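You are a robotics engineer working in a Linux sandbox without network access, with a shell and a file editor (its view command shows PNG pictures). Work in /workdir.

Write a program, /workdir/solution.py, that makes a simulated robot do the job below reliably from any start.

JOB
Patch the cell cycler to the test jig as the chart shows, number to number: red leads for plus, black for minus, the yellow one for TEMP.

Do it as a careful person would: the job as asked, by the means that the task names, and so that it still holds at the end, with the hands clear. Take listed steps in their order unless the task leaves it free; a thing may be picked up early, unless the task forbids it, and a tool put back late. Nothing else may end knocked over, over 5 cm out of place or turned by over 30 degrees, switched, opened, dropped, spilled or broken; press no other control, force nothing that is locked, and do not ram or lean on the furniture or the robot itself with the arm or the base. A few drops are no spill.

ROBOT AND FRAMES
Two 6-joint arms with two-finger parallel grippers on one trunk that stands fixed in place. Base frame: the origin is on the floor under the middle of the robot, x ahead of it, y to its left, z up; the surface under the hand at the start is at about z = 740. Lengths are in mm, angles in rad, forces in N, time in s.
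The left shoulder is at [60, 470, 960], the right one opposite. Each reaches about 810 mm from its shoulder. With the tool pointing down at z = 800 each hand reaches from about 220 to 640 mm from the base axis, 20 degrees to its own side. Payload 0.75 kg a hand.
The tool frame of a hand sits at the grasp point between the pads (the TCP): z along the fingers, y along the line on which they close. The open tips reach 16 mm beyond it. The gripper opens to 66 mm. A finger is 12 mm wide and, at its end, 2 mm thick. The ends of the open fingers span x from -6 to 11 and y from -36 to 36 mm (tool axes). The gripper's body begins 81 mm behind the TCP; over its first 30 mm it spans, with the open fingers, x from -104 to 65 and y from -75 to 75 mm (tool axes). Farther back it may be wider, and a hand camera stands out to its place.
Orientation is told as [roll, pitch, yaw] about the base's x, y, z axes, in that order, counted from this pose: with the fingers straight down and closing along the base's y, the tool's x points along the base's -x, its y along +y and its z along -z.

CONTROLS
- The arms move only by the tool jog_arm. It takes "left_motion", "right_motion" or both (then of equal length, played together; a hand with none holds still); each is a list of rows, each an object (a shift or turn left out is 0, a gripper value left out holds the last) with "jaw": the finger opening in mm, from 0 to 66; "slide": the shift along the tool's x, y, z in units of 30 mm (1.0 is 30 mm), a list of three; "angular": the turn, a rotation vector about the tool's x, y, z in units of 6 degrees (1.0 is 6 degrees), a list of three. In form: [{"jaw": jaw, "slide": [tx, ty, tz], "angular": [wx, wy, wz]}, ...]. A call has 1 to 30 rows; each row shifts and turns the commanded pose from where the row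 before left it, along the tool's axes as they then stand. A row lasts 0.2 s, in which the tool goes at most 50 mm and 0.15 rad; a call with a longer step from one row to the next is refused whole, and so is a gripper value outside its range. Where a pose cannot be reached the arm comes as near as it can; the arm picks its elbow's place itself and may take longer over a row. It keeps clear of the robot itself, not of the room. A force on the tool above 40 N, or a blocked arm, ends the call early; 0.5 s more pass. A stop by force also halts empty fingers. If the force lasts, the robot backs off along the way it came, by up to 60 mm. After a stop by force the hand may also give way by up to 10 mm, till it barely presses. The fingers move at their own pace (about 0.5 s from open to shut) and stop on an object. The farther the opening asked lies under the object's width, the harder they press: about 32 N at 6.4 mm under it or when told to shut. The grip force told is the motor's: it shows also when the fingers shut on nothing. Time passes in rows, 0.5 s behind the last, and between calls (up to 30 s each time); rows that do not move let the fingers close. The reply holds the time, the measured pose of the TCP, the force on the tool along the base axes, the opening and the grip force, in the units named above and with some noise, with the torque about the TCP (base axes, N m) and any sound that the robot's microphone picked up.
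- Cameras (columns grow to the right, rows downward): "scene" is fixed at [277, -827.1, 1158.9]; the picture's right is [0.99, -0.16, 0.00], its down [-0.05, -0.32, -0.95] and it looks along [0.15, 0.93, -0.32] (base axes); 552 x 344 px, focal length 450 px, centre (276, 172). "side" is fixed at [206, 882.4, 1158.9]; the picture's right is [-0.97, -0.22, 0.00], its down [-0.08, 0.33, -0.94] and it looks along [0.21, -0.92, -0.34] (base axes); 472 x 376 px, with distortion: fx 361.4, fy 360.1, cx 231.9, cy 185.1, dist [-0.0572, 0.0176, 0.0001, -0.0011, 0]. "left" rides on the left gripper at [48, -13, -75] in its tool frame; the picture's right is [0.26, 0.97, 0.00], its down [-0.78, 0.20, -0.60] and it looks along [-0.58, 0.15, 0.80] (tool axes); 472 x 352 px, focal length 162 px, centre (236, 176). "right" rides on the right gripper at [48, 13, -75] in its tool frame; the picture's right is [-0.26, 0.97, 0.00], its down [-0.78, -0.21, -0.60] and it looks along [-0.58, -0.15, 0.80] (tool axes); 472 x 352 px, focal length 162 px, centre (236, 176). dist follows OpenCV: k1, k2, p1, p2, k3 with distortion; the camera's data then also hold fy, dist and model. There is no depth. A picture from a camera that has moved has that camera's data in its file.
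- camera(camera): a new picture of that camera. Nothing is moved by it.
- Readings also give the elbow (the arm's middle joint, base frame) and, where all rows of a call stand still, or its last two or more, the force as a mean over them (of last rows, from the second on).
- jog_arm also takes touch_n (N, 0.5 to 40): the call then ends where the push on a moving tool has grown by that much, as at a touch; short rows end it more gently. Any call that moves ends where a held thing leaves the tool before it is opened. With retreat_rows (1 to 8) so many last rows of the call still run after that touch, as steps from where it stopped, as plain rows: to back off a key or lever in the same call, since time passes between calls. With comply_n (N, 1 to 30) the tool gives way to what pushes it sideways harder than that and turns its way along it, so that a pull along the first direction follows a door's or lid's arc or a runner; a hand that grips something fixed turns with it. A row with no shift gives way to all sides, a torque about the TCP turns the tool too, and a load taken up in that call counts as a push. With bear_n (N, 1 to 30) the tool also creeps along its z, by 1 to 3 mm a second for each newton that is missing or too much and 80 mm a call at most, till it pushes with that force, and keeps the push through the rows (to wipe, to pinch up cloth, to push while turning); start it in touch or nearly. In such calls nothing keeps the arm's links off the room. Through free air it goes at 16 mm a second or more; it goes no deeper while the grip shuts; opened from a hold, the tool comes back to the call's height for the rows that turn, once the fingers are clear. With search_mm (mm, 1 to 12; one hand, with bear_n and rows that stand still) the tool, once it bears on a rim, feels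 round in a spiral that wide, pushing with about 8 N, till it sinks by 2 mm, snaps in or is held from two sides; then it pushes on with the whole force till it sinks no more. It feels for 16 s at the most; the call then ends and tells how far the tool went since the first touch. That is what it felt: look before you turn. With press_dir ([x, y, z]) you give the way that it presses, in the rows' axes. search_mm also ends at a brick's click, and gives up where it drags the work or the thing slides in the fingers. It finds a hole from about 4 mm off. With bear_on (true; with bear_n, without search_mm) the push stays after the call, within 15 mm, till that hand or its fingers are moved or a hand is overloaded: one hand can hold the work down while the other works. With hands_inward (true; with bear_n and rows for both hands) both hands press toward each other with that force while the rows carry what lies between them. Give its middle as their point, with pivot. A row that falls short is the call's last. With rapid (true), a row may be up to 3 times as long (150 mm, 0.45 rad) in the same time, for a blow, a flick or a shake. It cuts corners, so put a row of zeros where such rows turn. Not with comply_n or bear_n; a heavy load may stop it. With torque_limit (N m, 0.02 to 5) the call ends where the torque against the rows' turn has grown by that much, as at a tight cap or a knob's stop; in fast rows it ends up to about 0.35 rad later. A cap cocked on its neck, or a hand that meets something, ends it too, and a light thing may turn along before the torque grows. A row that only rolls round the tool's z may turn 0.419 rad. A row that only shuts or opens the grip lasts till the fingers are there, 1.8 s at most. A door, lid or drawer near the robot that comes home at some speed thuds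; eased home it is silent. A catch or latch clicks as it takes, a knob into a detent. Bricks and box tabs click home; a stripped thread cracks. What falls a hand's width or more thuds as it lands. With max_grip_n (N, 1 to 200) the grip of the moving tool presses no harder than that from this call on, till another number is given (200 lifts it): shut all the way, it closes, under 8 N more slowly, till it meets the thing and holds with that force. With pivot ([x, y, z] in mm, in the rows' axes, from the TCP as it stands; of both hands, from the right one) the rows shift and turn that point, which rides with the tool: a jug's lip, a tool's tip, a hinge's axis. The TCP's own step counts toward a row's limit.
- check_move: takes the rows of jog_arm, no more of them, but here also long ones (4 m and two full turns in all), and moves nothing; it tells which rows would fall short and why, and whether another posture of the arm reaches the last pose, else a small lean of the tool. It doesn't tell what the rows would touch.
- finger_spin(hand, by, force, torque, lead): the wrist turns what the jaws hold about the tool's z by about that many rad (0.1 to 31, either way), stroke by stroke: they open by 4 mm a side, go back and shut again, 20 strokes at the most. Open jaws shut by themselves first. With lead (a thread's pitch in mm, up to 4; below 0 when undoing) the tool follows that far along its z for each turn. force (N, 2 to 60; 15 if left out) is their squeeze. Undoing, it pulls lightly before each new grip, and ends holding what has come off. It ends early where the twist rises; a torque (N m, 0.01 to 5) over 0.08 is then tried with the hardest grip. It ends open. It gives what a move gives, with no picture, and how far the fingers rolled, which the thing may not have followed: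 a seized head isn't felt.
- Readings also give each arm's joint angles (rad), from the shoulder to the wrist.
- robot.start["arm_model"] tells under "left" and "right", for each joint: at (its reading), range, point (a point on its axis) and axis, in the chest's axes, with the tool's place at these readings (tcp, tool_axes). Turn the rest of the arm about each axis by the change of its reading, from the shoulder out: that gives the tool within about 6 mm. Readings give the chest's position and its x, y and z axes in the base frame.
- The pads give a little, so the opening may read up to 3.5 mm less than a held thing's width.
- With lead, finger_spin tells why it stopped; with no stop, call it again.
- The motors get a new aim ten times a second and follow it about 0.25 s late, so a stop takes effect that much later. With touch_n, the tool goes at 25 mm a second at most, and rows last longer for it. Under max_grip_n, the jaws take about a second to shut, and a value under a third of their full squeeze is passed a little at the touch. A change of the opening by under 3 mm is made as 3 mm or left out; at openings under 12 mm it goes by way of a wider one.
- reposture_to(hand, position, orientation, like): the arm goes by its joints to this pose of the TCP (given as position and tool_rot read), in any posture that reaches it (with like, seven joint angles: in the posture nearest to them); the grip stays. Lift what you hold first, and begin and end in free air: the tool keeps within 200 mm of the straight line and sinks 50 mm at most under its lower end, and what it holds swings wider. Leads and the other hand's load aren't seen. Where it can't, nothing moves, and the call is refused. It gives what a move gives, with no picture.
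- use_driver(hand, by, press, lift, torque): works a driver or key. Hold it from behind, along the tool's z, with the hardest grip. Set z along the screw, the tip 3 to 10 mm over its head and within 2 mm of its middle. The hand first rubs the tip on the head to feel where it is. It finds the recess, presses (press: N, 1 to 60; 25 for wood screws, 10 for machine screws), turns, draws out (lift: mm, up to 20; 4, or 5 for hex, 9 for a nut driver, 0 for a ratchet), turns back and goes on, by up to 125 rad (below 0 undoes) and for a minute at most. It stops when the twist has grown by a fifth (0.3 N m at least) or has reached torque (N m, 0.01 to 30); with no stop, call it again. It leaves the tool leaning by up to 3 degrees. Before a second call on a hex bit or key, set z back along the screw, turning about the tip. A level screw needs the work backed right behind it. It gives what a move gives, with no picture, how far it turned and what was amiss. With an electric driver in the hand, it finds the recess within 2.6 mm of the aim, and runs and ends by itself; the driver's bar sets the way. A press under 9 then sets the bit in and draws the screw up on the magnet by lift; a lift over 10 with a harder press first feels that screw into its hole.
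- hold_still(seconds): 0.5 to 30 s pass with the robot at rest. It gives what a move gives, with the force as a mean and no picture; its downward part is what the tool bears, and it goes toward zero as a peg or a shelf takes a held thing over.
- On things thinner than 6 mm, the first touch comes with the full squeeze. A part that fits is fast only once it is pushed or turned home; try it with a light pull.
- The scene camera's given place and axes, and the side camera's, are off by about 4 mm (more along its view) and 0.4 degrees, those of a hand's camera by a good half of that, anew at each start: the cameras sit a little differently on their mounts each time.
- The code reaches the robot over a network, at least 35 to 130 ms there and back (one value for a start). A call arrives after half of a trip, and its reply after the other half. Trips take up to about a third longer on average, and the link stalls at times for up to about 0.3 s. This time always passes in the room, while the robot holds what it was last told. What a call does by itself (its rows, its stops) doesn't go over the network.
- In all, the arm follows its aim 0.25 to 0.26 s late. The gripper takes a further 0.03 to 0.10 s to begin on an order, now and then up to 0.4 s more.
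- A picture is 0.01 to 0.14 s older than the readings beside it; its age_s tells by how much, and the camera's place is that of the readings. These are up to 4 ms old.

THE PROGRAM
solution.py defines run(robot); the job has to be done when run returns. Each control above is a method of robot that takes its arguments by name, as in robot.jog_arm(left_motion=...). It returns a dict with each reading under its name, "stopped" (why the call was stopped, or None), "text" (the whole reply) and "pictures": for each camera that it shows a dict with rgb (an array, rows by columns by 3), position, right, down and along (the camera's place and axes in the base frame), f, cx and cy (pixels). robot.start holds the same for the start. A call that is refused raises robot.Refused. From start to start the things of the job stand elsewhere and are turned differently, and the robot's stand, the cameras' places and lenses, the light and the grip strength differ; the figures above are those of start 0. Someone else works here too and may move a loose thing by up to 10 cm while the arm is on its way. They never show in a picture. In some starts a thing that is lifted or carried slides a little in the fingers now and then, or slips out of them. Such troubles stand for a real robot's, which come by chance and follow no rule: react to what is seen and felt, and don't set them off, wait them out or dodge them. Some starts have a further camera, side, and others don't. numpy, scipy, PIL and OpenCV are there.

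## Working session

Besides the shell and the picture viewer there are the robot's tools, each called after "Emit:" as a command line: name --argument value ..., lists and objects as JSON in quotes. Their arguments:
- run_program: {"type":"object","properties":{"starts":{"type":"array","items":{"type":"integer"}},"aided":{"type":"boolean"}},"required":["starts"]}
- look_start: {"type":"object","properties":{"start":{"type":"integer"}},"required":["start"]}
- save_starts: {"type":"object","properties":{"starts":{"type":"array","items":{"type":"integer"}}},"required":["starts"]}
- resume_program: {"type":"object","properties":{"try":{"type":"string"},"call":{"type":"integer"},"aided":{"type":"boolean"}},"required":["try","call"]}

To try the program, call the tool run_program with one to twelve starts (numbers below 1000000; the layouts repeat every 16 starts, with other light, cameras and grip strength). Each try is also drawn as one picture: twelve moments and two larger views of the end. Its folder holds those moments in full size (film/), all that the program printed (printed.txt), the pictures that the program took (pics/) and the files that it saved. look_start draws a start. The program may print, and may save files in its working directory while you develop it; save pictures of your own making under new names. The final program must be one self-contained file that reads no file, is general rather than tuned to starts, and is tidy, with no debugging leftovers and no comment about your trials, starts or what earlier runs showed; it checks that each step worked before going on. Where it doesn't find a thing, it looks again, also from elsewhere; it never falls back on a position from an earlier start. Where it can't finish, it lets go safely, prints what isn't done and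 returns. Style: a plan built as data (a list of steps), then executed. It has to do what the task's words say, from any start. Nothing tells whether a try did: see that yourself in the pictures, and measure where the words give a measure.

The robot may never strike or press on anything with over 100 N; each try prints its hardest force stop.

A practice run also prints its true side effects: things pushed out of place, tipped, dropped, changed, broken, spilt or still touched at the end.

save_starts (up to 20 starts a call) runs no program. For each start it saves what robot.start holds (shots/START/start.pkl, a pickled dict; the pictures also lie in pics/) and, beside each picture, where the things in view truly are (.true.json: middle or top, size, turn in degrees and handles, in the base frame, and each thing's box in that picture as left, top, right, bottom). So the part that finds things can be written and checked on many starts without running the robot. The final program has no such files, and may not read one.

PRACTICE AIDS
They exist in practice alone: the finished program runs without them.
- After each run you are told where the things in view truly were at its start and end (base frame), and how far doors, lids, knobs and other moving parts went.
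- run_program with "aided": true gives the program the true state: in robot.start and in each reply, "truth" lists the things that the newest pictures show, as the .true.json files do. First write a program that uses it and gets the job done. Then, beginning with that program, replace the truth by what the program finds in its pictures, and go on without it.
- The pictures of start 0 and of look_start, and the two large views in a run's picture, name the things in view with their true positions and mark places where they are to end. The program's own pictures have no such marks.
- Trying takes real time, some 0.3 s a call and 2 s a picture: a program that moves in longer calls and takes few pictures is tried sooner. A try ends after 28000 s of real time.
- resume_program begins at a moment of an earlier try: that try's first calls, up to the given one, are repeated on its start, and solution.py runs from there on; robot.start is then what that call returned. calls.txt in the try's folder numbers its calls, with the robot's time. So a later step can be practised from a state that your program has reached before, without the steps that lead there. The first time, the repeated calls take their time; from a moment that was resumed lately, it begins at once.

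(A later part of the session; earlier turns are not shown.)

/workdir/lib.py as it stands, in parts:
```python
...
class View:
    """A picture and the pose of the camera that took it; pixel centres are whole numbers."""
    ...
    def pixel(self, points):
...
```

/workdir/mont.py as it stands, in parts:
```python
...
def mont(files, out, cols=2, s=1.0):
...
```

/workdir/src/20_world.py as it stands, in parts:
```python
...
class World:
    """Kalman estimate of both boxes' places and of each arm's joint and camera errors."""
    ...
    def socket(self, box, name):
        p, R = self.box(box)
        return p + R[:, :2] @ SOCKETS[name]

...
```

```bash
cd /workdir && cat src/50_job.py dev.py r1.py ed.py show.py
```

```text
# ---------------------------------------------------------------- the job

HELD_AXIS = np.array([np.cos(TILT), 0, np.sin(TILT)])
HELD_DEPTH = np.cross(HELD_AXIS, Y)
HELD_CENTRE = 12 * HELD_AXIS + 7 * HELD_DEPTH
HANDOVER = np.array([360., 40., 835.])
LOOKOUTS = [('left', 335, 200), ('right', 335, -110), ('left', 260, 130), ('right', 260, -170)]


class Job:
    def __init__(self, robot):
        self.robot, self.world = robot, World(robot.start)
        self.arms = {hand: Arm(robot, self.world, hand) for hand in HANDS}
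        left, right = self.arms.values()
        left.other, right.other = right, left
        self.box = dict(zip((left, right), BOXES))

    def park(self, arm):
        arm.travel([330, 40 - 290 * arm.inward, 930], plugging(0))

    def survey(self):
        for arm in self.arms.values():
            arm.note(arm.reposture(arm.q))
            arm.move([330, -300 * arm.inward, 1000])
        for arm, y in zip(self.arms.values(), (170, -100)):
            s = -arm.inward
            arm.travel([490, y - s * 50, 920], picking(-.2 * s))
            arm.look(True)
            arm.move([470, y + s * 40, 880], picking(.5 * s, TILT - .15))
            arm.look(True)
            arm.move([480, y - s * 110, 880], picking(-.4 * s))
            arm.look(True)
            self.park(arm)

    def free(self, points):
        ok = (points[:, 0] > 190) & (points[:, 1] < 360)
        for box in BOXES:
            p, R = self.world.box(box)
            local = ((points - p) @ R)[:, :2]
            ok &= ~((local > BOX_OUTLINE[box][0]) & (local < BOX_OUTLINE[box][1])).all(1)
        return ok

    def take_lead(self, name):
        colour = COLOUR[name]
        if any(arm.plug for arm in self.arms.values()):
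            return
        for hand, x, y in LOOKOUTS:
            arm = self.arms[hand]
            arm.travel([x, y, 880], picking(0))
            arm.jaw(66)
            plugs = [p for p in arm.look().lying_plugs(colour, TABLE, self.free)
                     if (p.centre[1] - 20) * arm.inward < 40 and arm.reaches(p.centre, picking(p.yaw))]
            if plugs:
                return self.pick(arm, max(plugs, key=lambda p: p.score - .001 * abs(p.centre[1] - 40)))
            self.park(arm)
        raise Mishap(f'no {colour} lead found')

    def pick(self, arm, plug):
        for height, radius in ((55, 25), (13, 8), (-2, 6)):
            R = picking(plug.yaw)
            arm.move(plug.at(-12) + (9.4 + height) * Z, R, jaw=23)
            view = arm.look()
            if height > 0:
                found = view.lying_plugs(plug.colour, TABLE, lambda p: norm(p - plug.centre) < radius)
                if not found:
                    raise Mishap('the plug is not where it was seen')
                plug = min(found, key=lambda p: norm(p.centre - plug.centre))
        plug = view.refine(plug, [2 * X, 2 * Y], .05 * np.cross(Z, plug.axis))
        self.grip(arm, plug)
        p = arm.pose[0]
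        arm.move(p + 120 * Z)
        arm.move([400, .6 * p[1] + .4 * (40 - 80 * arm.inward), 1170], picking(.3 * arm.inward))

    def grip(self, arm, plug):
        held = plug.seen_from(*arm.pose)
        arm.jaw(0)
        if not 8.5 < arm.opening < 13:
            arm.jaw(25)
            raise Mishap('the fingers missed the plug')
        held.centre[1], held.axis = 0, unit(held.axis * [1, 0, 1])
        arm.plug = held

    def check_grip(self, arm):
        view = arm.look()
        view.p, view.R = self.world.camera_in_tool(arm.hand)
        arm.plug = view.refine(arm.plug, [3 * arm.plug.axis, 3 * Y], .03 * Y)
        return view

    def take_other_end(self, name):
        holder = next(arm for arm in self.arms.values() if arm.plug)
        taker = holder.other
        if taker.plug:
            return
        above = HANDOVER + [-10, -35 * holder.inward, 330]
        holder.travel(above, plugging(.5 * holder.inward))
        yaw = .4 * taker.inward
        R = plugging(yaw)
        taker.move(HANDOVER - 80 * heading(yaw) + 50 * Z, R, jaw=66)
        plug = taker.look().hanging_plug(COLOUR[name], HANDOVER, 70, 30)
        for back, width in ((30, 14), (0, 7), (0, 7)):
            if plug.score < SEEN:
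                raise Mishap('the hanging plug is not in sight')
            taker.move(plug.centre - R @ HELD_CENTRE - back * heading(yaw), R, jaw=44, step=15)
            plug = taker.look().hanging_plug(COLOUR[name], plug.centre, width, 7)
        self.grip(taker, plug)

    def over(self, arm, name, offset):
        R = plugging(0 if arm.hand == 'left' else .15)
        return self.world.socket(self.box[arm], name) + offset - R @ arm.plug.at(PIN_TIP), R

    def carry(self, name):
        left, right = self.arms.values()
        x = self.world.socket('cycler', name)[0], self.world.socket('jig', name)[0]
        ways = [([420 - x[0], 0, 75], [420 - x[1], 0, 100])]
        if COLOUR[name] == 'red':
            ways += [([60, 0, 75], [10, 0, 90]), ([60, 0, 12], [10, 0, 12])]
        elif COLOUR[name] == 'black':
            ways += [([-50, 0, 12], [-60, 0, 12])]
        else:
            ways += [([-20, 0, 65], [-80, 0, 30]), ([0, 0, 65], [-60, 0, 12])]
        for a, b in ways + [([0, 0, 10], [0, 0, 10])]:
            move({left: self.over(left, name, a), right: self.over(right, name, b)})

    def find_hole(self, arm, name):
        box = self.box[arm]
        self.check_grip(arm)
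        grid = np.mgrid[-7:7.1:.25, -5:5.1:.25].transpose(1, 2, 0)
        belief = (1 + ((grid / [1.6, 1.]) ** 2).sum(-1) / 4) ** -3
        bias = np.zeros(3)
        for attempt in range(14):
            blurred = cv2.GaussianBlur(belief, (0, 0), 3)
            offset = np.r_[grid.reshape(-1, 2)[blurred.argmax()], 0]
            path = [self.world.joints(arm.hand, *self.over(arm, name, offset - bias + h * Z), arm.q)
                    for h in (7, 7, 5, 3.5, 2.5)]
            jog({arm: arm.aims(path)})
            if attempt < 2:
                arm.look()
            miss = arm.tip - self.world.socket(box, name) - offset
            p, R = arm.pose
            q = self.world.joints(arm.hand, p - miss, R, arm.q)
            aim = arm.aims([q])[0]
            jog({arm: [aim + arm.bearing(f) for f in (0, 3, 6, 8)]})
            at = arm.tip - self.world.socket(box, name)
            print('hop', arm.hand, offset[:2], miss, at, arm.force)
            if at[2] > -4:
                arm.press(10)
                print('   ', arm.tip - self.world.socket(box, name), arm.force)
            if arm.tip[2] - BOX_TOP[box] < -4:
                return
            bias += .7 * (miss - 2.5 * Z)
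            belief *= 1 - .9 * np.exp(-(norm(grid - at[:2]) / 1.5) ** 4)
        raise Mishap('the pin did not find the hole')

    def find_holes(self, name):
        for arm in self.arms.values():
            self.find_hole(arm, name)

    def push_home(self, name):
        for arm in self.arms.values():
            for force in (10, 14, 18, 21, 24, 26, 28):
                reply = arm.press(force)
                print('push', arm.hand, force, arm.tip - self.world.socket(self.box[arm], name), arm.force, 'snap' in reply['text'])
                if 'snap' in reply['text']:
                    break
            else:
                arm.press(0)
                raise Mishap('the plug did not snap in')
            arm.press(0)

    def let_go(self, name):
        for arm in self.arms.values():
            arm.plug = None
        jog({arm: [arm.aim] for arm in self.arms.values()}, 26)
        move({arm: (arm.pose[0] - 50 * arm.pose[1][:, 2], arm.pose[1]) for arm in self.arms.values()})
        move({arm: (np.array([330, 40 - 290 * arm.inward, 930]), plugging(0)) for arm in self.arms.values()})



import pickle,time,traceback,zlib
np.set_printoptions(precision=1,suppress=True,linewidth=200)
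LOG=[];T0=time.time()
def wrap_(cls,name,after):
    f=getattr(cls,name)
    def g(s,*a,**k):
        r=f(s,*a,**k);after(s,r,*a,**k);return r
    setattr(cls,name,g)
def _look(s,v,*a,**k):
    if traceback.extract_stack()[-3].name in('find_hole','check_grip'):print('  rims',len(LOG),{k[1]:round(float(x),1) for k,x in v.rims.items() if x>.3})
    v.tag=len(LOG);v.found=[]
    LOG.append(('cam',dict(pic=v.picture,hand=s.hand,q=s.q,state=s.world.state.copy(),width=s.opening,where=traceback.extract_stack()[-3].name,found=v.found,held=s.plug and vars(s.plug).copy(),call=CALLS[0])))
wrap_(Arm,'look',_look)
def _hang(v,p,c,near,*a):
    v.found.append(vars(p).copy());print('  hang',v.tag,p.centre,p.centre-near,(p.axis*57)[:2],round(p.score,2))
wrap_(HandView,'hanging_plug',_hang)
def _lying(v,P,*a):
    v.found+=[vars(p).copy() for p in P];print('  lying',v.tag,[(p.centre.round().astype(int).tolist(),round(np.degrees(p.yaw)),round(float(p.score),2)) for p in P])
wrap_(HandView,'lying_plugs',_lying)
def _h(p):return p and (np.array([p.centre@HELD_AXIS,p.centre[1],p.centre@HELD_DEPTH,p.axis[1]*57,p.axis@HELD_DEPTH*57]),round(float(p.score),2))
wrap_(Job,'grip',lambda s,r,arm,*a,**k:print('  grip',arm.hand,_h(arm.plug),arm.opening))
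wrap_(Job,'check_grip',lambda s,r,arm,*a,**k:print('  check',len(LOG)-1,arm.hand,_h(arm.plug),arm.opening))
CALLS=[0]
class Spy:
    def __init__(s,r):s.r=r;s.start=r.start;s.Refused=r.Refused;LOG.append(('start',r.start))
    def __getattr__(s,n):
        def f(**k):
            try:o=getattr(s.r,n)(**k)
            except s.r.Refused as e:
                print('  REFUSED',n,str(e)[:200]);raise
            CALLS[0]+=1
            if n!='camera':
                LOG.append((n,{a:b for a,b in o.items() if a not in('pictures','truth','text')}))
                x=[l for l in o['text'].split('\n') if not l.startswith(('left_','right_','chest','time_s','left joints','right joints'))]
                if (x and x!=['heard: snap']) or o['stopped']:print('  NOTE',CALLS[0],n,o['stopped'],x)
            return o
        return f
def snap(robot,cams=('scene','side')):
    for k in cams:
        if k in robot.start['pictures']:LOG.append(('fixed',dict(pic=robot.camera(camera=k)['pictures'][k],name=k)))
def finish():
    print('real s',round(time.time()-T0));pickle.dump(LOG,open('log.pkl','wb'));print('\n'*3000)
def run(robot):
  robot=Spy(robot)
  try:
    j=Job(robot);j.survey()
    for name in '1+ 2+ 3+ 4+ 4- 3- 2- 1- TEMP'.split():
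        for st in (j.take_lead,j.take_other_end,j.carry,j.find_holes,j.push_home,j.let_go):
            print('==',name,st.__name__,CALLS[0]);st(name)
            if st==j.carry:snap(robot)
        a=j.arms['left'];a.travel([470,70,920],picking(-.25));a.look();j.park(a)
  except Exception:
    print(traceback.format_exc());snap(robot);[a.look() for a in j.arms.values()]
  finish()
def sub(f,a,b,n=1):
    s=open(f).read();assert s.count(a)>=1,(f,a);assert n==0 or s.count(a)==n,(f,a,s.count(a));open(f,'w').write(s.replace(a,b))
def cut(f,a,z,b):
    s=open(f).read();i=s.index(a);j=s.index(z,i+1) if z else len(s);open(f,'w').write(s[:i]+b+s[j:])
G,Wd,P,A,J='src/10_geom.py','src/20_world.py','src/30_plugs.py','src/40_arms.py','src/50_job.py'
from dbg import *
# show.py run cols scale idx... (c suffix: crop round the fingers)
run=glob.glob('runs/'+sys.argv[1]+'*')[0];L=pickle.load(open(run+'/log.pkl','rb'));W=World(L[0][1]);ims=[]
if len(sys.argv)==2:
    print(' '.join('%d:%s'%(i,(o['hand'][0]+'.'+o['where'][:9]) if t=='cam' else o['name']) for i,(t,o) in enumerate(L) if t in('cam','fixed')));sys.exit()
s=float(sys.argv[3]);sel=[]
for a in sys.argv[4:]:
    c=a.endswith('!');a=a.rstrip('!')
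    if a.lstrip('-').isdigit():
        a=int(a);sel.append(([i for i,(t,o) in enumerate(L) if t in('cam','fixed')][a] if a<0 else a,c))
    else:sel+=[(i,c) for i,(t,o) in enumerate(L) if t in('cam','fixed') and a in (o.get('where'),o.get('name'))]
for i,c in sel:
    t,o=L[i]
    if t=='cam':
        W.state=o['state'];v=View(o['pic'],W.camera(o['hand'],o['q']));P=[Plug(**p) for p in o['found']]
        if o['held']:
            p,R=W.tool(o['hand'],o['q']);h=o['held'];P.append(Plug(h['colour'],p+R@h['centre'],R@h['axis'],h['score']))
    else:v=View(o['pic']);P=[]
    v.W=W if t=='cam' else None
    if c:
        im=draw(v,P,s*3);im=im[int(80*3*s):int(197*3*s),int(157*3*s):int(314*3*s)].copy();cv2.putText(im,str(i),(3,12),0,.45,(0,255,255))
    else:im=draw(v,P,s,str(i))
    ims.append(im)
mont(ims,'v/m.png',int(sys.argv[2]),1)
```

```bash
cd /workdir && for r in 011_start0 011_start1 011_start2; do echo "#### $r"; grep -v '^$' runs/$r*/printed.txt | head -80; done; ls runs; cat dbg.py mont.py
```

```text
#### 011_start0
== 1+ take_lead 22
  lying 26 [([432, 1, 746], 0, 1.13), ([433, 202, 746], -1, 1.15), ([431, 169, 746], -1, 1.14), ([432, -32, 746], -2, 1.12), ([419, 337, 746], -6, 1.2), ([416, 304, 746], -6, 1.19)]
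  lying 28 [([432, 2, 746], 0, 1.22)]
  lying 30 [([433, 2, 746], 0, 1.23)]
  grip left (array([10.6,  0. ,  9.4,  0. ,  0.3]), 1.25) 10.4
== 1+ take_other_end 35
  hang 39 [384.1  41.7 832.2] [24.1  1.7 -2.8] [-0.3  1. ] 1.37
  hang 41 [376.3  40.6 835.8] [-7.9 -1.1  3.6] [-0.3  0.9] 1.4
  hang 43 [375.3  40.2 835.6] [-1.  -0.4 -0.3] [-0.2  0.8] 1.42
  hang 45 [374.2  39.9 836.2] [-1.1 -0.3  0.6] [-0.4  1.2] 1.41
  grip right (array([8.9, 0. , 6.4, 0. , 0.7]), 1.41) 10.1
== 1+ carry 46
== 1+ find_holes 52
  rims 53 {'1+': 1.0, '2+': 1.0, '3+': 1.0, '1-': 1.0}
  check 53 left (array([11.1,  0.7,  9.4,  0.3,  0.3]), 0.84) 10.4
  rims 55 {'1+': 1.0, '2+': 1.0, '3+': 0.9, '1-': 1.0, '2-': 0.7}
hop left [0. 0.] [-1.8  0.7  0.6] [ 1.   1.3 -2.2] [0.  0.8 7. ]
    [ 1.   0.8 -4.4] [ 2.4 -1.9  7.6]
  rims 58 {'1+': 1.0, '2+': 1.0, '3+': 0.9, '4+': 0.5, '1-': 0.6, '2-': 0.5}
  check 58 right (array([8.8, 0.6, 6.4, 0.1, 0.7]), 0.79) 10.1
  rims 60 {'1+': 1.0, '2+': 1.0, '3+': 1.0, '4+': 0.5, '1-': 0.9, '2-': 0.7}
hop right [0. 0.] [0.6 2.7 4.4] [ 0.3 -0.4 -1.3] [3.6 7.2 0.5]
    [ 0.5 -0.6 -1.2] [-0.6 -1.  10.6]
  rims 64 {'1+': 1.0, '2+': 1.0, '3+': 1.0, '4+': 0.6, '1-': 0.9, '2-': 0.8}
hop right [-1.2  0.2] [0.4 0.3 4.7] [-0.9  0.5 -1.3] [-7.5 -9.3 15.4]
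    [-0.9  0.4 -1.2] [ 0.6  1.1 10.5]
hop right [1.8 0.2] [ 2.1 -5.4 -0.4] [ 2.2 -2.9 -1.3] [ -7.6 -10.1  11.8]
    [ 2.3 -2.9 -1.2] [-5.5 -6.1 12.3]
hop right [1.8 0.5] [-2.9  4.1  1.4] [ 2.5 -0.4 -1.8] [6.2 8.  0.1]
    [ 2.9 -0.1 -2.1] [1.7 1.4 4.9]
hop right [-2.  -0.8] [1.3 0.4 2.6] [-1.8 -1.5 -1.3] [-1.4 -2.  11.6]
    [-1.7 -1.5 -1.3] [-0.9 -1.5 11. ]
hop right [1.  1.2] [ 1.8 -1.3  3.3] [ 1.6 -0.3 -5.9] [-4.  -7.5 12. ]
== 1+ push_home 77
push left 10 [ 1.   1.3 -8.3] [ 4.1 -1.   8.6] False
push left 14 [  1.5   1.3 -10.2] [-1.1 -0.1 12.1] False
push left 18 [  0.9   1.5 -15.1] [ 2.4 -1.1 13.4] True
push right 10 [ 1.7 -0.2 -8. ] [3.  2.1 9.8] False
push right 14 [ 1.7 -0.3 -7.9] [ 3.2  1.9 12.6] False
push right 18 [ 1.9 -0.4 -7.9] [-3.4 -4.2 17. ] False
push right 21 [ 2.5 -0.5 -8.4] [-5.9 -8.6 22.8] False
push right 24 [ 2.6 -0.8 -8.6] [ 7.8 10.9 23.7] False
push right 26 [ 2.4 -0.8 -9.6] [ 6.3  8.5 23.7] False
push right 28 [  2.3  -0.8 -10.3] [ 1.7 -0.7 25.5] False
Traceback (most recent call last):
  File "solution.py", line 902, in run
    print('==',name,st.__name__,CALLS[0]);st(name)
                                          ~~^^^^^^
  File "solution.py", line 842, in push_home
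    raise Mishap('the plug did not snap in')
<run_path>.Mishap: the plug did not snap in
real s 158
#### 011_start1
== 1+ take_lead 22
  lying 26 [([424, 334, 746], 0, 1.18), ([424, 301, 746], -1, 1.17), ([413, -31, 746], 1, 1.15), ([412, 2, 746], 2, 1.13), ([387, 201, 746], -4, 1.15), ([384, 168, 746], -4, 1.14)]
  lying 28 [([413, 3, 746], 1, 1.23)]
  lying 30 [([412, 2, 746], 2, 1.24)]
  grip left (array([11.6,  0. , 13.8,  0. ,  0.2]), 1.16) 10.2
== 1+ take_other_end 35
  hang 39 [384.9  32.6 825.1] [24.9 -7.4 -9.9] [-0.4  1.3] 1.26
  hang 41 [378.5  31.4 829.4] [-6.4 -1.2  4.3] [-0.1  0.3] 1.38
  hang 43 [376.   30.3 829.3] [-2.6 -1.1 -0.2] [-0.1  0.3] 1.39
  hang 45 [376.   30.5 829.2] [ 0.   0.2 -0. ] [-0.1  0.3] 1.39
  grip right (array([10.4,  0. ,  6.7,  0. ,  0.4]), 1.39) 10.2
== 1+ carry 46
== 1+ find_holes 52
  rims 53 {'1+': 1.0, '2+': 1.0, '3+': 1.0, '4+': 0.4, '1-': 1.0, '2-': 0.7}
  check 53 left (array([11.4,  0.5, 13.8, -0.1,  0.2]), 0.88) 10.2
  rims 55 {'1+': 1.0, '2+': 1.0, '3+': 1.0, '4+': 0.3, '1-': 1.0, '2-': 0.9}
hop left [0. 0.] [-0.6  2.4 -0.2] [ 2.8  0.9 -1.3] [-2.   2.6  7.9]
    [ 3.2  0.7 -1.6] [-0.2  1.2  9.4]
  rims 59 {'1+': 1.0, '2+': 1.0, '3+': 1.0, '4+': 0.5, '1-': 1.0, '2-': 0.8}
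hop left [0. 0.] [-0.6 -2.6  2.9] [-0.5 -0.8 -1.1] [-1.5 -1.2 12.7]
    [-0.5 -0.7 -1. ] [ 0.5 -0.1 10.5]
hop left [0.5 0.5] [ 1.7 -0.5  4.9] [-0.1  0.5 -0.9] [-0.1  0.7 11.8]
    [-0.1  0.5 -0.9] [-1.  -0.4  9.6]
hop left [ 1.5 -0.5] [1.1 0.7 3.1] [ 1.7 -1.  -0.8] [ 3.7 -1.2  8.9]
    [ 1.8 -1.  -0.9] [-0.2  0.2 10.6]
hop left [-2.2  0.2] [-1.9  0.3  0.9] [-0.9 -0.1 -1.1] [-8.1  2.1 12.3]
    [-0.8 -0.1 -1. ] [-8.9  3.2 13.6]
hop left [-2.8  0.2] [-0.5  1.1  2.2] [-1.2  0.6 -1. ] [-9.6  5.5 12.1]
    [-1.1  0.6 -1.1] [-5.2  0.9 11.7]
hop left [-3.  -0.2] [ 0.3 -1.1  2.5] [-3.  -0.8 -1. ] [ 2.1 -0.7 10.6]
    [-3.  -0.6 -1. ] [-0.2 -0.6  9.4]
hop left [1.2 1. ] [ 1.4 -0.2  3.1] [ 2.1  0.9 -0.4] [ 3.6 -0.3  9.3]
    [ 2.   1.  -0.4] [ 2.7 -0.8  8.4]
hop left [-3.   1.2] [-1.5  0.5  1.8] [-2.   1.9 -0.9] [-7.9  1.7 12.2]
    [-1.5  1.7 -0.8] [-6.2  1.3 12.9]
hop left [0.5 2. ] [2.9 0.8 4.1] [ 1.4  2.4 -0.5] [ 2.7  0.1 10.3]
    [ 1.4  2.6 -0.5] [0.1 0.3 9.1]
hop left [ 0.  -2.2] [-0.1 -1.9  2.6] [ 0.9 -1.5 -0.4] [-0.6 -0.9 14.4]
    [ 0.6 -1.4 -0.2] [ 0.7 -0.9  7.3]
hop left [ 3.8 -1. ] [-0.5  1.9  3.1] [ 4.2  0.1 -4.7] [-3.   2.9  6.9]
  rims 91 {'TEMP': 0.4, '1+': 1.0, '2+': 1.0, '3+': 1.0, '2-': 0.4}
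  check 91 right (array([10.3, -1.5,  6.7,  0.3,  0.4]), 0.88) 10.2
  rims 93 {'1+': 1.0, '2+': 1.0, '3+': 1.0, '1-': 0.6, '2-': 0.6}
hop right [0. 0.] [ 2.6 -1.2  2.6] [ 0.2  0.2 -1.2] [ 3.2  3.9 11.3]
    [ 0.1  0.1 -1.2] [3.6 4.2 8.9]
  rims 97 {'TEMP': 0.5, '1+': 1.0, '2+': 1.0, '3+': 1.0, '1-': 0.6, '2-': 0.8}
hop right [-1.5  0. ] [-0.7  3.   3.6] [-0.4 -1.6 -1.2] [ 7.   8.4 -0.7]
    [-0.4 -1.6 -1.2] [ 1.  -0.1  8.2]
hop right [-1.8  0.2] [-0.3  2.2  3.2] [-2.   0.  -1.5] [-8.3 -8.3 12.4]
    [-1.9 -0.  -1.4] [-1.1 -1.3 10.5]
hop right [2. 0.] [ 0.4 -1.9  2.6] [ 2.2 -1.4 -5.3] [ 0.4 -1.1  7.4]
== 1+ push_home 104
push left 10 [ 4.4  0.  -8.3] [ 2.1 -0.3  7.1] False
push left 14 [  4.5   0.  -10. ] [-0.8  0.6 13.7] False
push left 18 [  4.3  -0.  -10.4] [ 2.  -1.1 15.1] False
push left 21 [  3.3   0.2 -14.6] [ 7.8 -0.6 16.2] True
push right 10 [ 1.9 -1.3 -7.8] [1.  0.4 9.7] False
push right 14 [ 2.1 -1.4 -8.6] [ 0.3  0.2 14.3] False
push right 18 [ 2.2 -1.3 -8.6] [ 0.1 -1.  18.7] False
push right 21 [ 2.2 -1.3 -8.6] [-5.  -7.3 20.8] False
push right 24 [ 2.4 -1.4 -8.7] [ 2.3  3.3 23.7] False
push right 26 [ 2.5 -1.6 -8.9] [ 2.4  3.3 24.6] False
push right 28 [  1.7  -1.7 -10.7] [-0.1 -2.4 25.6] False
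Traceback (most recent call last):
  File "solution.py", line 902, in run
    print('==',name,st.__name__,CALLS[0]);st(name)
                                          ~~^^^^^^
  File "solution.py", line 842, in push_home
    raise Mishap('the plug did not snap in')
<run_path>.Mishap: the plug did not snap in
real s 217
#### 011_start2
== 1+ take_lead 22
  lying 26 [([432, 329, 746], 9, 1.14), ([438, 297, 746], 10, 1.12), ([415, 196, 746], -1, 1.09), ([429, 0, 746], 0, 1.07), ([429, -33, 746], 0, 1.09), ([414, 163, 746], -1, 1.06)]
  lying 28 [([429, 1, 746], 0, 1.19)]
  lying 30 [([429, 1, 746], -1, 1.21)]
  grip left (array([12.3,  0. , 11.6, -0. ,  0.2]), 1.24) 10.2
== 1+ take_other_end 35
  hang 39 [388.5  39.7 826.2] [28.5 -0.3 -8.8] [-0.3  0.9] 1.3
  hang 41 [377.4  36.2 831.4] [-11.   -3.5   5.2] [-0.3  0.9] 1.38
  hang 43 [377.8  34.8 833.9] [ 0.4 -1.4  2.5] [-0.2  0.6] 1.37
  hang 45 [379.2  34.8 833.7] [ 1.3 -0.  -0.2] [-0.2  0.6] 1.38
  grip right (array([10.9,  0. ,  8.9,  0. ,  0.4]), 1.38) 10.2
== 1+ carry 46
== 1+ find_holes 52
  rims 53 {'1+': 1.0, '2+': 1.0, '3+': 1.0, '4+': 0.3, '1-': 1.0, '2-': 0.5}
  check 53 left (array([12.7,  1.1, 11.6,  0. ,  0.2]), 0.82) 10.2
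  rims 55 {'1+': 1.0, '2+': 1.0, '3+': 1.0, '1-': 1.0, '2-': 0.6}
hop left [0. 0.] [-0.9  3.5  0.6] [ 1.   0.1 -0.6] [-9.6  4.8 14.4]
    [ 1.1  0.1 -0.6] [-4.   1.9 12. ]
  rims 59 {'1+': 1.0, '2+': 1.0, '3+': 1.0, '4+': 0.3, '1-': 1.0, '2-': 0.7}
hop left [-1.  0.] [-1.3 -3.5  2.7] [-1.7  1.1 -0.7] [ 0.6 -0.3 10.7]
    [-1.6  1.2 -0.8] [-2.1  0.9 12.2]
hop left [-0.8 -0.5] [ 1.7 -1.7  5.8] [-1.3  0.8 -0.6] [ 1.5 -1.1 13.1]
    [-1.3  0.8 -0.7] [-3.2  0.  10. ]
hop left [-0.5 -1. ] [2.  1.3 3. ] [-1.1 -0.3 -0.2] [ 2.3 -0.5 10.1]
    [-1.1 -0.3 -0.3] [ 0.7 -0.2 10.9]
hop left [ 2.2 -0.5] [-0.5  1.5  2.1] [ 2.9  0.7 -0.5] [-0.8  2.2  9.5]
    [ 3.3  0.8 -0.9] [0.3 0.5 9. ]
hop left [ 0.8 -1.2] [-3.6 -1.1  0.1] [ 0.6 -1.8 -0.2] [-9.7  2.9 14.3]
    [ 0.8 -1.8 -0.2] [-8.1  2.1 12.5]
hop left [0.8 1.5] [0.1 1.9 3. ] [ 0.9  1.5 -0. ] [-5.6  3.  10.6]
    [ 0.9  1.6 -0.1] [-7.2  4.3 13. ]
hop left [-3.  -0.8] [ 1.3 -1.8  3. ] [-2.7  0.3 -0.3] [-2.8 -0.6 13.7]
    [-2.9  0.3 -0.2] [ 2.6 -0.6  9.1]
hop left [ 2.5 -1. ] [ 4.8 -0.8  5.6] [ 2.  -1.1  0.2] [-1.   0.9 14.5]
    [ 1.9 -1.1  0.2] [ 0.  -0.4 10.5]
hop left [-1.8 -1.8] [-4.4  0.5  0.1] [-1.4 -1.7 -0.3] [-10.1   4.8  13.8]
    [-1.2 -1.8 -0.3] [-6.   1.7 13. ]
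hop left [-3.8 -1. ] [-0.9  1.4  1.1] [-2.7 -1.1 -0.2] [-7.8  5.3 13. ]
    [-2.6 -1.  -0.2] [-3.6  2.4 11.6]
hop left [ 4.  -0.8] [ 3.6 -1.4  6.3] [ 4.2  1.3 -1.5] [5.8 1.2 7.5]
    [ 4.2  1.4 -2.4] [ 3.  -1.8  7.5]
hop left [ 3.8 -1.2] [ 0.2 -0.5  2.3] [ 3.5  1.2 -1.9] [ 2.7 -1.   7.7]
    [ 3.4  1.2 -2.4] [ 3.8 -0.1  9. ]
hop left [ 3.8 -1.2] [-2.8 -0.   0.4] [ 3.9 -0.6 -0.2] [-9.7  4.  13.1]
    [ 4.  -0.7 -0.2] [-6.6  1.  12.8]
Traceback (most recent call last):
  File "solution.py", line 902, in run
    print('==',name,st.__name__,CALLS[0]);st(name)
                                          ~~^^^^^^
  File "solution.py", line 831, in find_holes
    self.find_hole(arm, name)
    ~~~~~~~~~~~~~~^^^^^^^^^^^
  File "solution.py", line 827, in find_hole
    raise Mishap('the pin did not find the hole')
<run_path>.Mishap: the pin did not find the hole
real s 180
002_start0
003_start0
003_start1
004_start0
005_start0
006_start0
007_start0
008_start0
008_start3
009_start18
009_start19
009_start21
009_start23
009_start26
009_start31
010_start0
011_start0
011_start1
011_start2
from lib import *
import pickle,time,glob,sys
from mont import mont
np.set_printoptions(precision=2,suppress=True,linewidth=200)
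def draw(v,plugs,s=2,txt=None):
    im=cv2.resize(np.asarray(v.picture['rgb'])[...,::-1].copy(),None,fx=s,fy=s,interpolation=cv2.INTER_CUBIC)
    f=lambda u:tuple(np.round((np.asarray(u)+.5)*s-.5).astype(int).clip(-5000,5000).tolist())
    for p in plugs:
        ac=unit(np.cross(p.axis,p.centre-v.p))
        for a,t,_,_ in OUTLINE.reshape(-1,4):cv2.circle(im,f(v.pixel(p.at(a)+t*ac)),int(s>3),(255,255,0),-1)
        cv2.circle(im,f(v.pixel(p.at(26))),2,(255,0,255),-1);cv2.putText(im,'%s%d'%(p.colour[0],100*p.score),f(v.pixel(p.at(32))),0,.4,(0,255,255))
    if getattr(v,'W',None):
        for c in v.W.sockets():
            if v.depth(c)>20:
                for u in v.pixel(c+SOCKET_RADIUS*RING[::2]):cv2.circle(im,f(u),int(s>3),(0,255,0),-1)
    if txt:cv2.putText(im,txt,(3,12),0,.45,(0,255,255))
    return im
def views(run):
    L=pickle.load(open(run+'/log.pkl','rb'));W=World(L[0][1])
    for i,(tag,o) in enumerate(L):
        if tag=='cam':
            W.state=o['state'];v=HandView(o['pic'],W.camera(o['hand'],o['q']),W.camera_in_tool(o['hand']),o['width']);v.o=o;v.W=W;v.i=i
            yield v
import sys, cv2, numpy as np
def mont(files, out, cols=2, s=1.0):
    ims=[cv2.imread(f) if isinstance(f,str) else f for f in files]
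    ims=[cv2.resize(i,None,fx=s,fy=s,interpolation=cv2.INTER_CUBIC) for i in ims]
    h=max(i.shape[0] for i in ims); w=max(i.shape[1] for i in ims)
    rows=(len(ims)+cols-1)//cols
    M=np.zeros((rows*h,cols*w,3),np.uint8)
    for k,i in enumerate(ims):
        M[k//cols*h:k//cols*h+i.shape[0],k%cols*w:k%cols*w+i.shape[1]]=i
        if isinstance(files[k],str): cv2.putText(M,files[k][-28:],(k%cols*w+3,k//cols*h+12),0,0.4,(0,255,255),1)
    cv2.imwrite(out,M)
if __name__=='__main__':
    mont(sys.argv[4:],sys.argv[1],int(sys.argv[2]),float(sys.argv[3]))
```

View /workdir/start0/pics/000_scene.png

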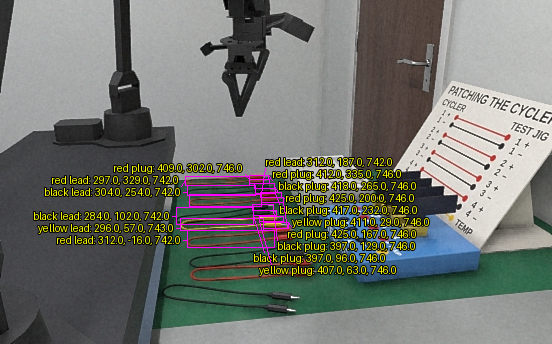

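```bash
cd /workdir && python show.py 011_start1 2 1.6 53 55 91 93 && cp v/m.png v/m1.png && python show.py 011_start1 2 1.6 55! 93! 59! -1!
```

```text
(no output)
```

View /workdir/v/m1.png

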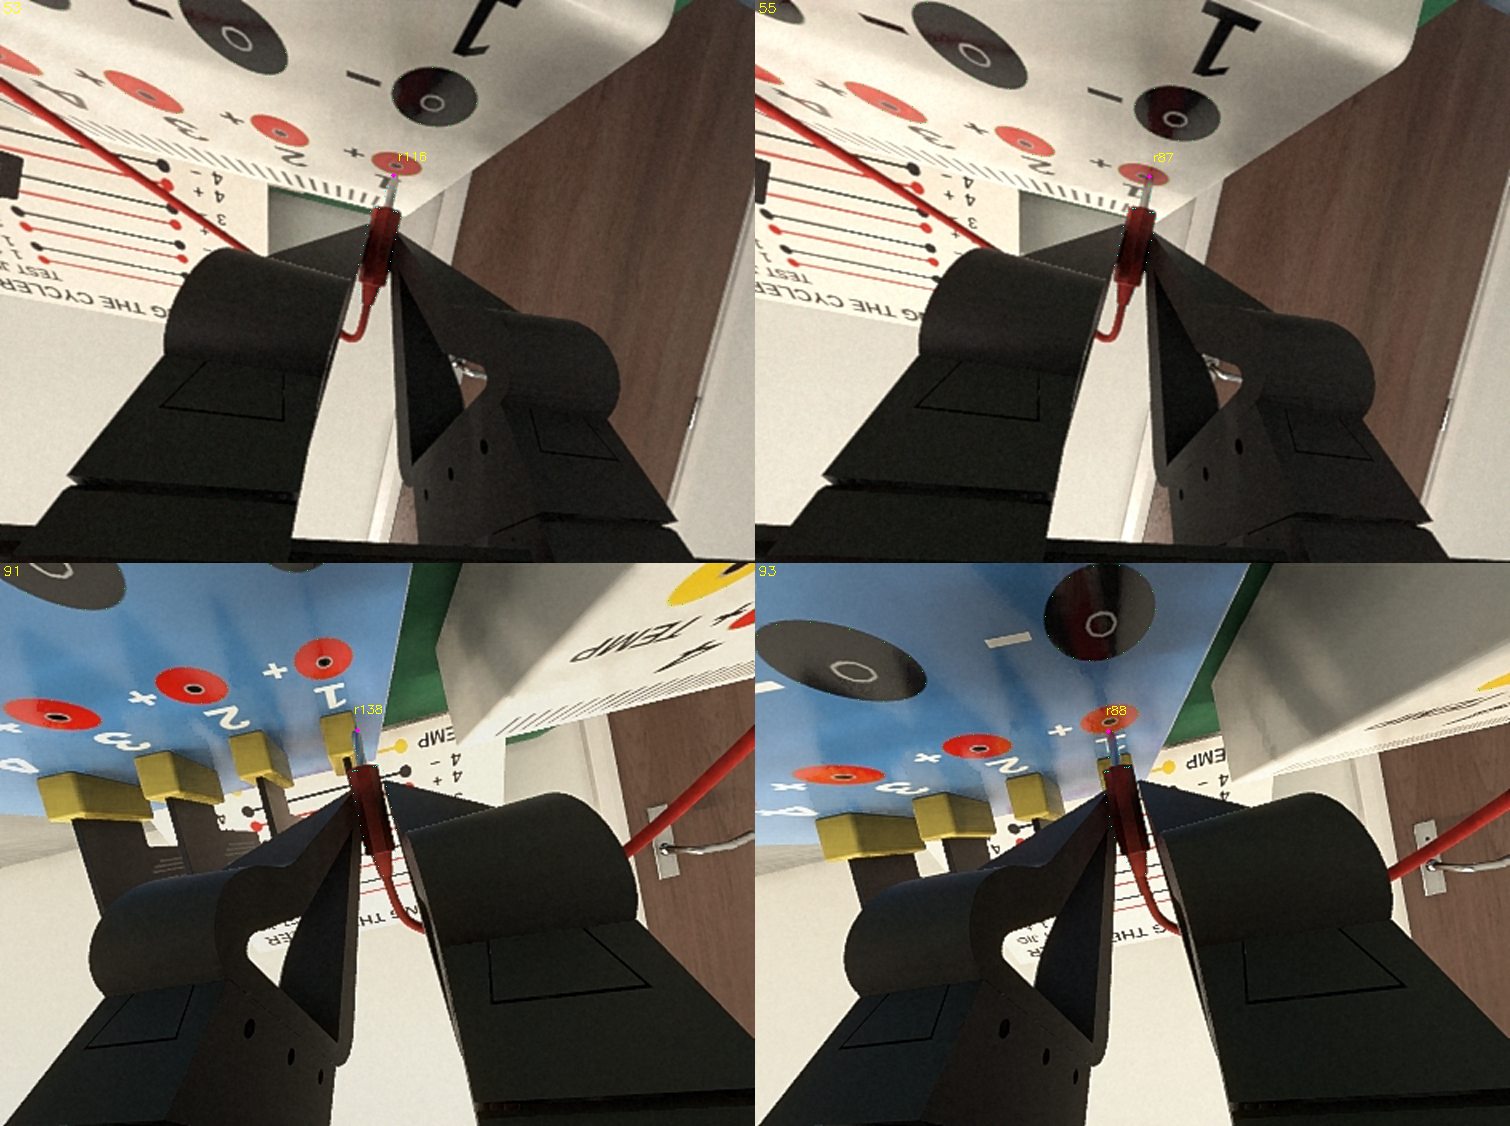

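View /workdir/v/m.png

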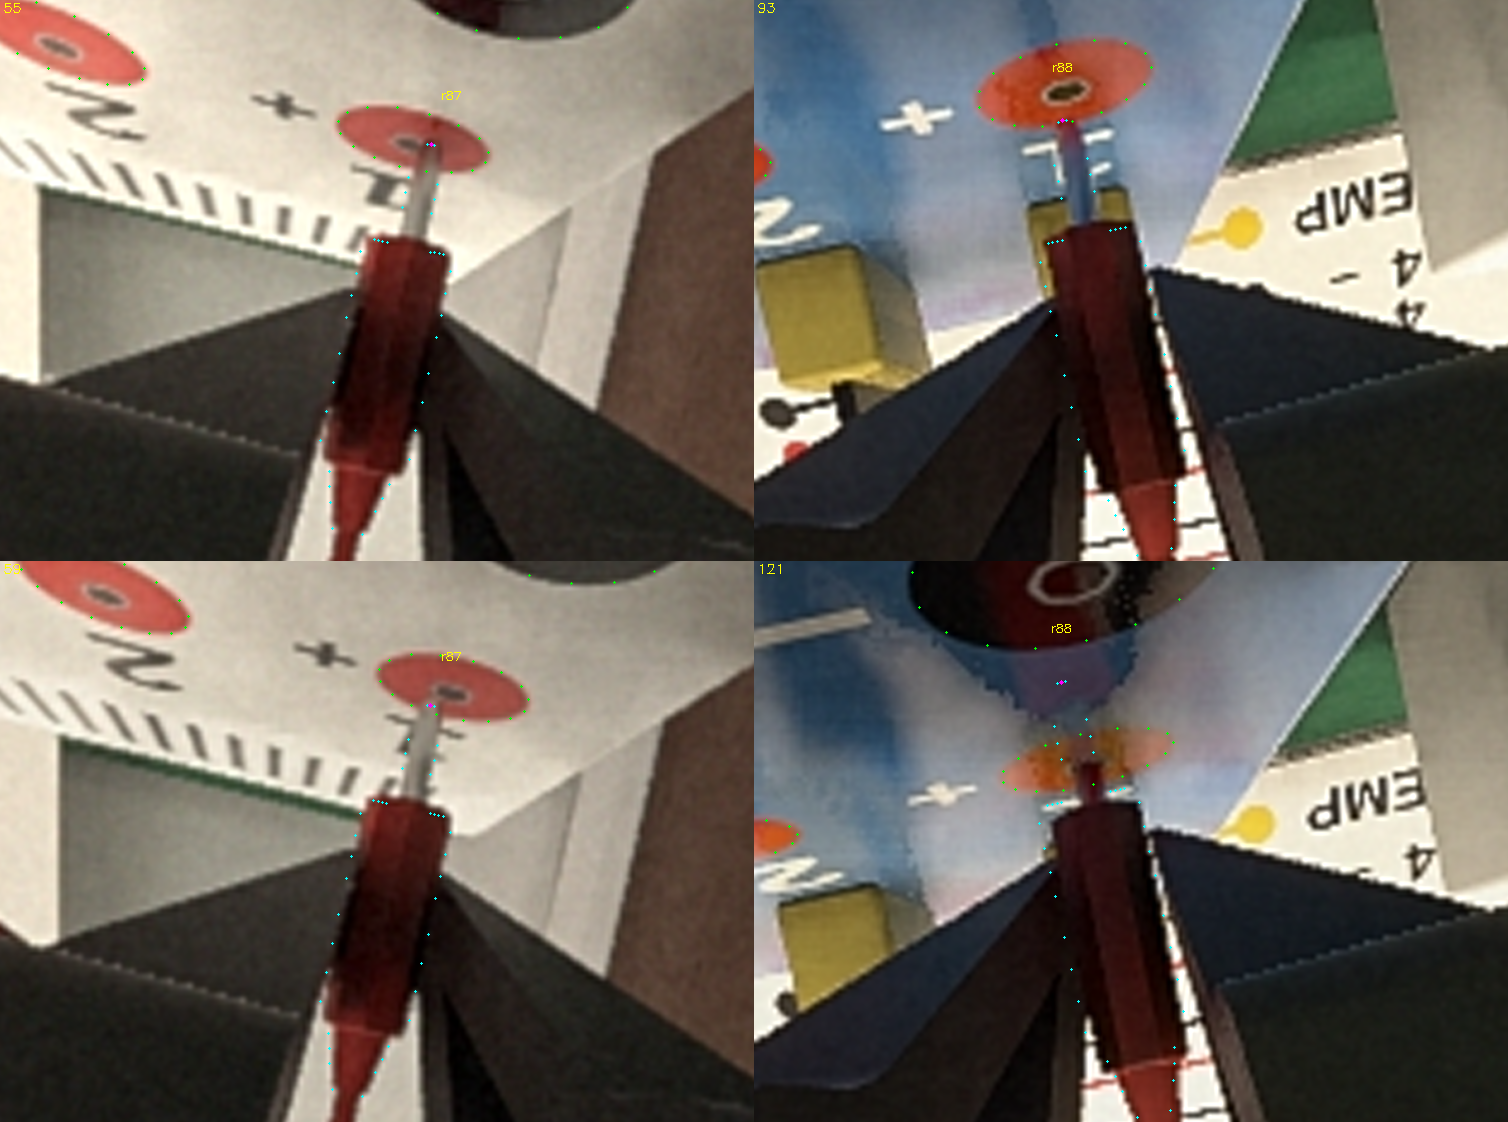

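```bash
cd /workdir && ls runs/011_start1 runs/011_start1/film && python - <<'E'
from dbg import *
ims=[]
for r in ('011_start0','011_start1'):
    L=pickle.load(open('runs/%s/log.pkl'%r,'rb'))
    F=[o for t,o in L if t=='fixed']
    st=[o for t,o in L if t=='cam'][-1]['state'];W=World(L[0][1]);W.state=st
    for o in F[-2:]:
        v=View(o['pic']);u=v.pixel(W.socket('jig','1+')).astype(int);print(o['name'],u)
        im=np.asarray(o['pic']['rgb'])[...,::-1]
        a=-90 if o['name']=='scene' else -30
        ims.append(cv2.resize(im[u[1]-60:u[1]+25,u[0]+a:u[0]+a+120],None,fx=6,fy=6,interpolation=cv2.INTER_CUBIC))
mont(ims,'v/m.png',2)
E
python -c "
import json,glob
t=json.load(open(glob.glob('/workdir/shots/0/pics/*scene.true.json')[0]));print(json.dumps(t)[:1800])"
```

```text
runs/011_start1:
calls.txt
film
film.png
log.pkl
pics
printed.txt
solution.py

runs/011_start1/film:
00_0s.png
01_14s.png
02_40s.png
03_56s.png
04_73s.png
05_96s.png
06_109s.png
07_123s.png
08_139s.png
09_154s.png
10_184s.png
11_191s.png
scene [358 205]
side [168 198]
scene [307 194]
side [182 186]
{"time_s": 0.0, "things": [{"name": "red lead", "centre": [297.0, 329.0, 742.0], "corners": [[219.0, 324.0, 742.0], [385.0, 305.0, 746.0], [388.0, 337.0, 746.0], [221.0, 347.0, 742.0]], "top_z": 746.0, "box": [185, 176, 249, 185]}, {"name": "red plug", "centre": [412.0, 335.0, 746.0], "size": [12.0, 12.0, 52.0], "yaw": 85.0, "tilt": 90, "foot_top_z": [740.0, 752.0], "box": [249, 175, 268, 179]}, {"name": "red plug", "centre": [409.0, 302.0, 746.0], "size": [12.0, 12.0, 52.0], "yaw": 85.0, "tilt": 90, "foot_top_z": [740.0, 752.0], "box": [249, 179, 269, 183]}, {"name": "black lead", "centre": [304.0, 254.0, 742.0], "corners": [[227.0, 245.0, 742.0], [393.0, 233.0, 746.0], [394.0, 266.0, 746.0], [227.0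, 268.0, 742.0]], "top_z": 746.0, "box": [187, 185, 255, 195]}, {"name": "black plug", "centre": [418.0, 265.0, 746.0], "size": [12.0, 12.0, 52.0], "yaw": 88.0, "tilt": 90, "foot_top_z": [740.0, 752.0], "box": [254, 183, 274, 188]}, {"name": "black plug", "centre": [417.0, 232.0, 746.0], "size": [12.0, 12.0, 52.0], "yaw": 88.0, "tilt": 90, "foot_top_z": [740.0, 752.0], "box": [255, 188, 275, 193]}, {"name": "red lead", "centre": [312.0, 187.0, 742.0], "corners": [[233.0, 177.0, 742.0], [401.0, 168.0, 746.0], [401.0, 201.0, 746.0], [234.0, 201.0, 742.0]], "top_z": 746.0, "box": [189, 194, 261, 206]}, {"name": "red plug", "centre": [425.0, 200.0, 746.0], "size": [12.0, 12.0, 52.0], "yaw": 88.0, "tilt": 90, "foot_top_z": [740.0, 752.0], "box": [260, 192, 281, 197]}, {"name": "red plug", "centre": [425.0, 167.0, 746.0], "size": [12.0, 12.0, 52.0], "yaw": 88.0, "tilt": 90, "foot_top_z": [740.0, 752.0], "box": [261, 197, 283, 202]}, {"name": "black lead", "centre": [284.0, 102.0, 742.0], "corners": [[206.0, 106.0, 742.0], [207.0, 83.0, 742.0], [373.0, 96.0, 746.0], [373.0, 126.0, 
```

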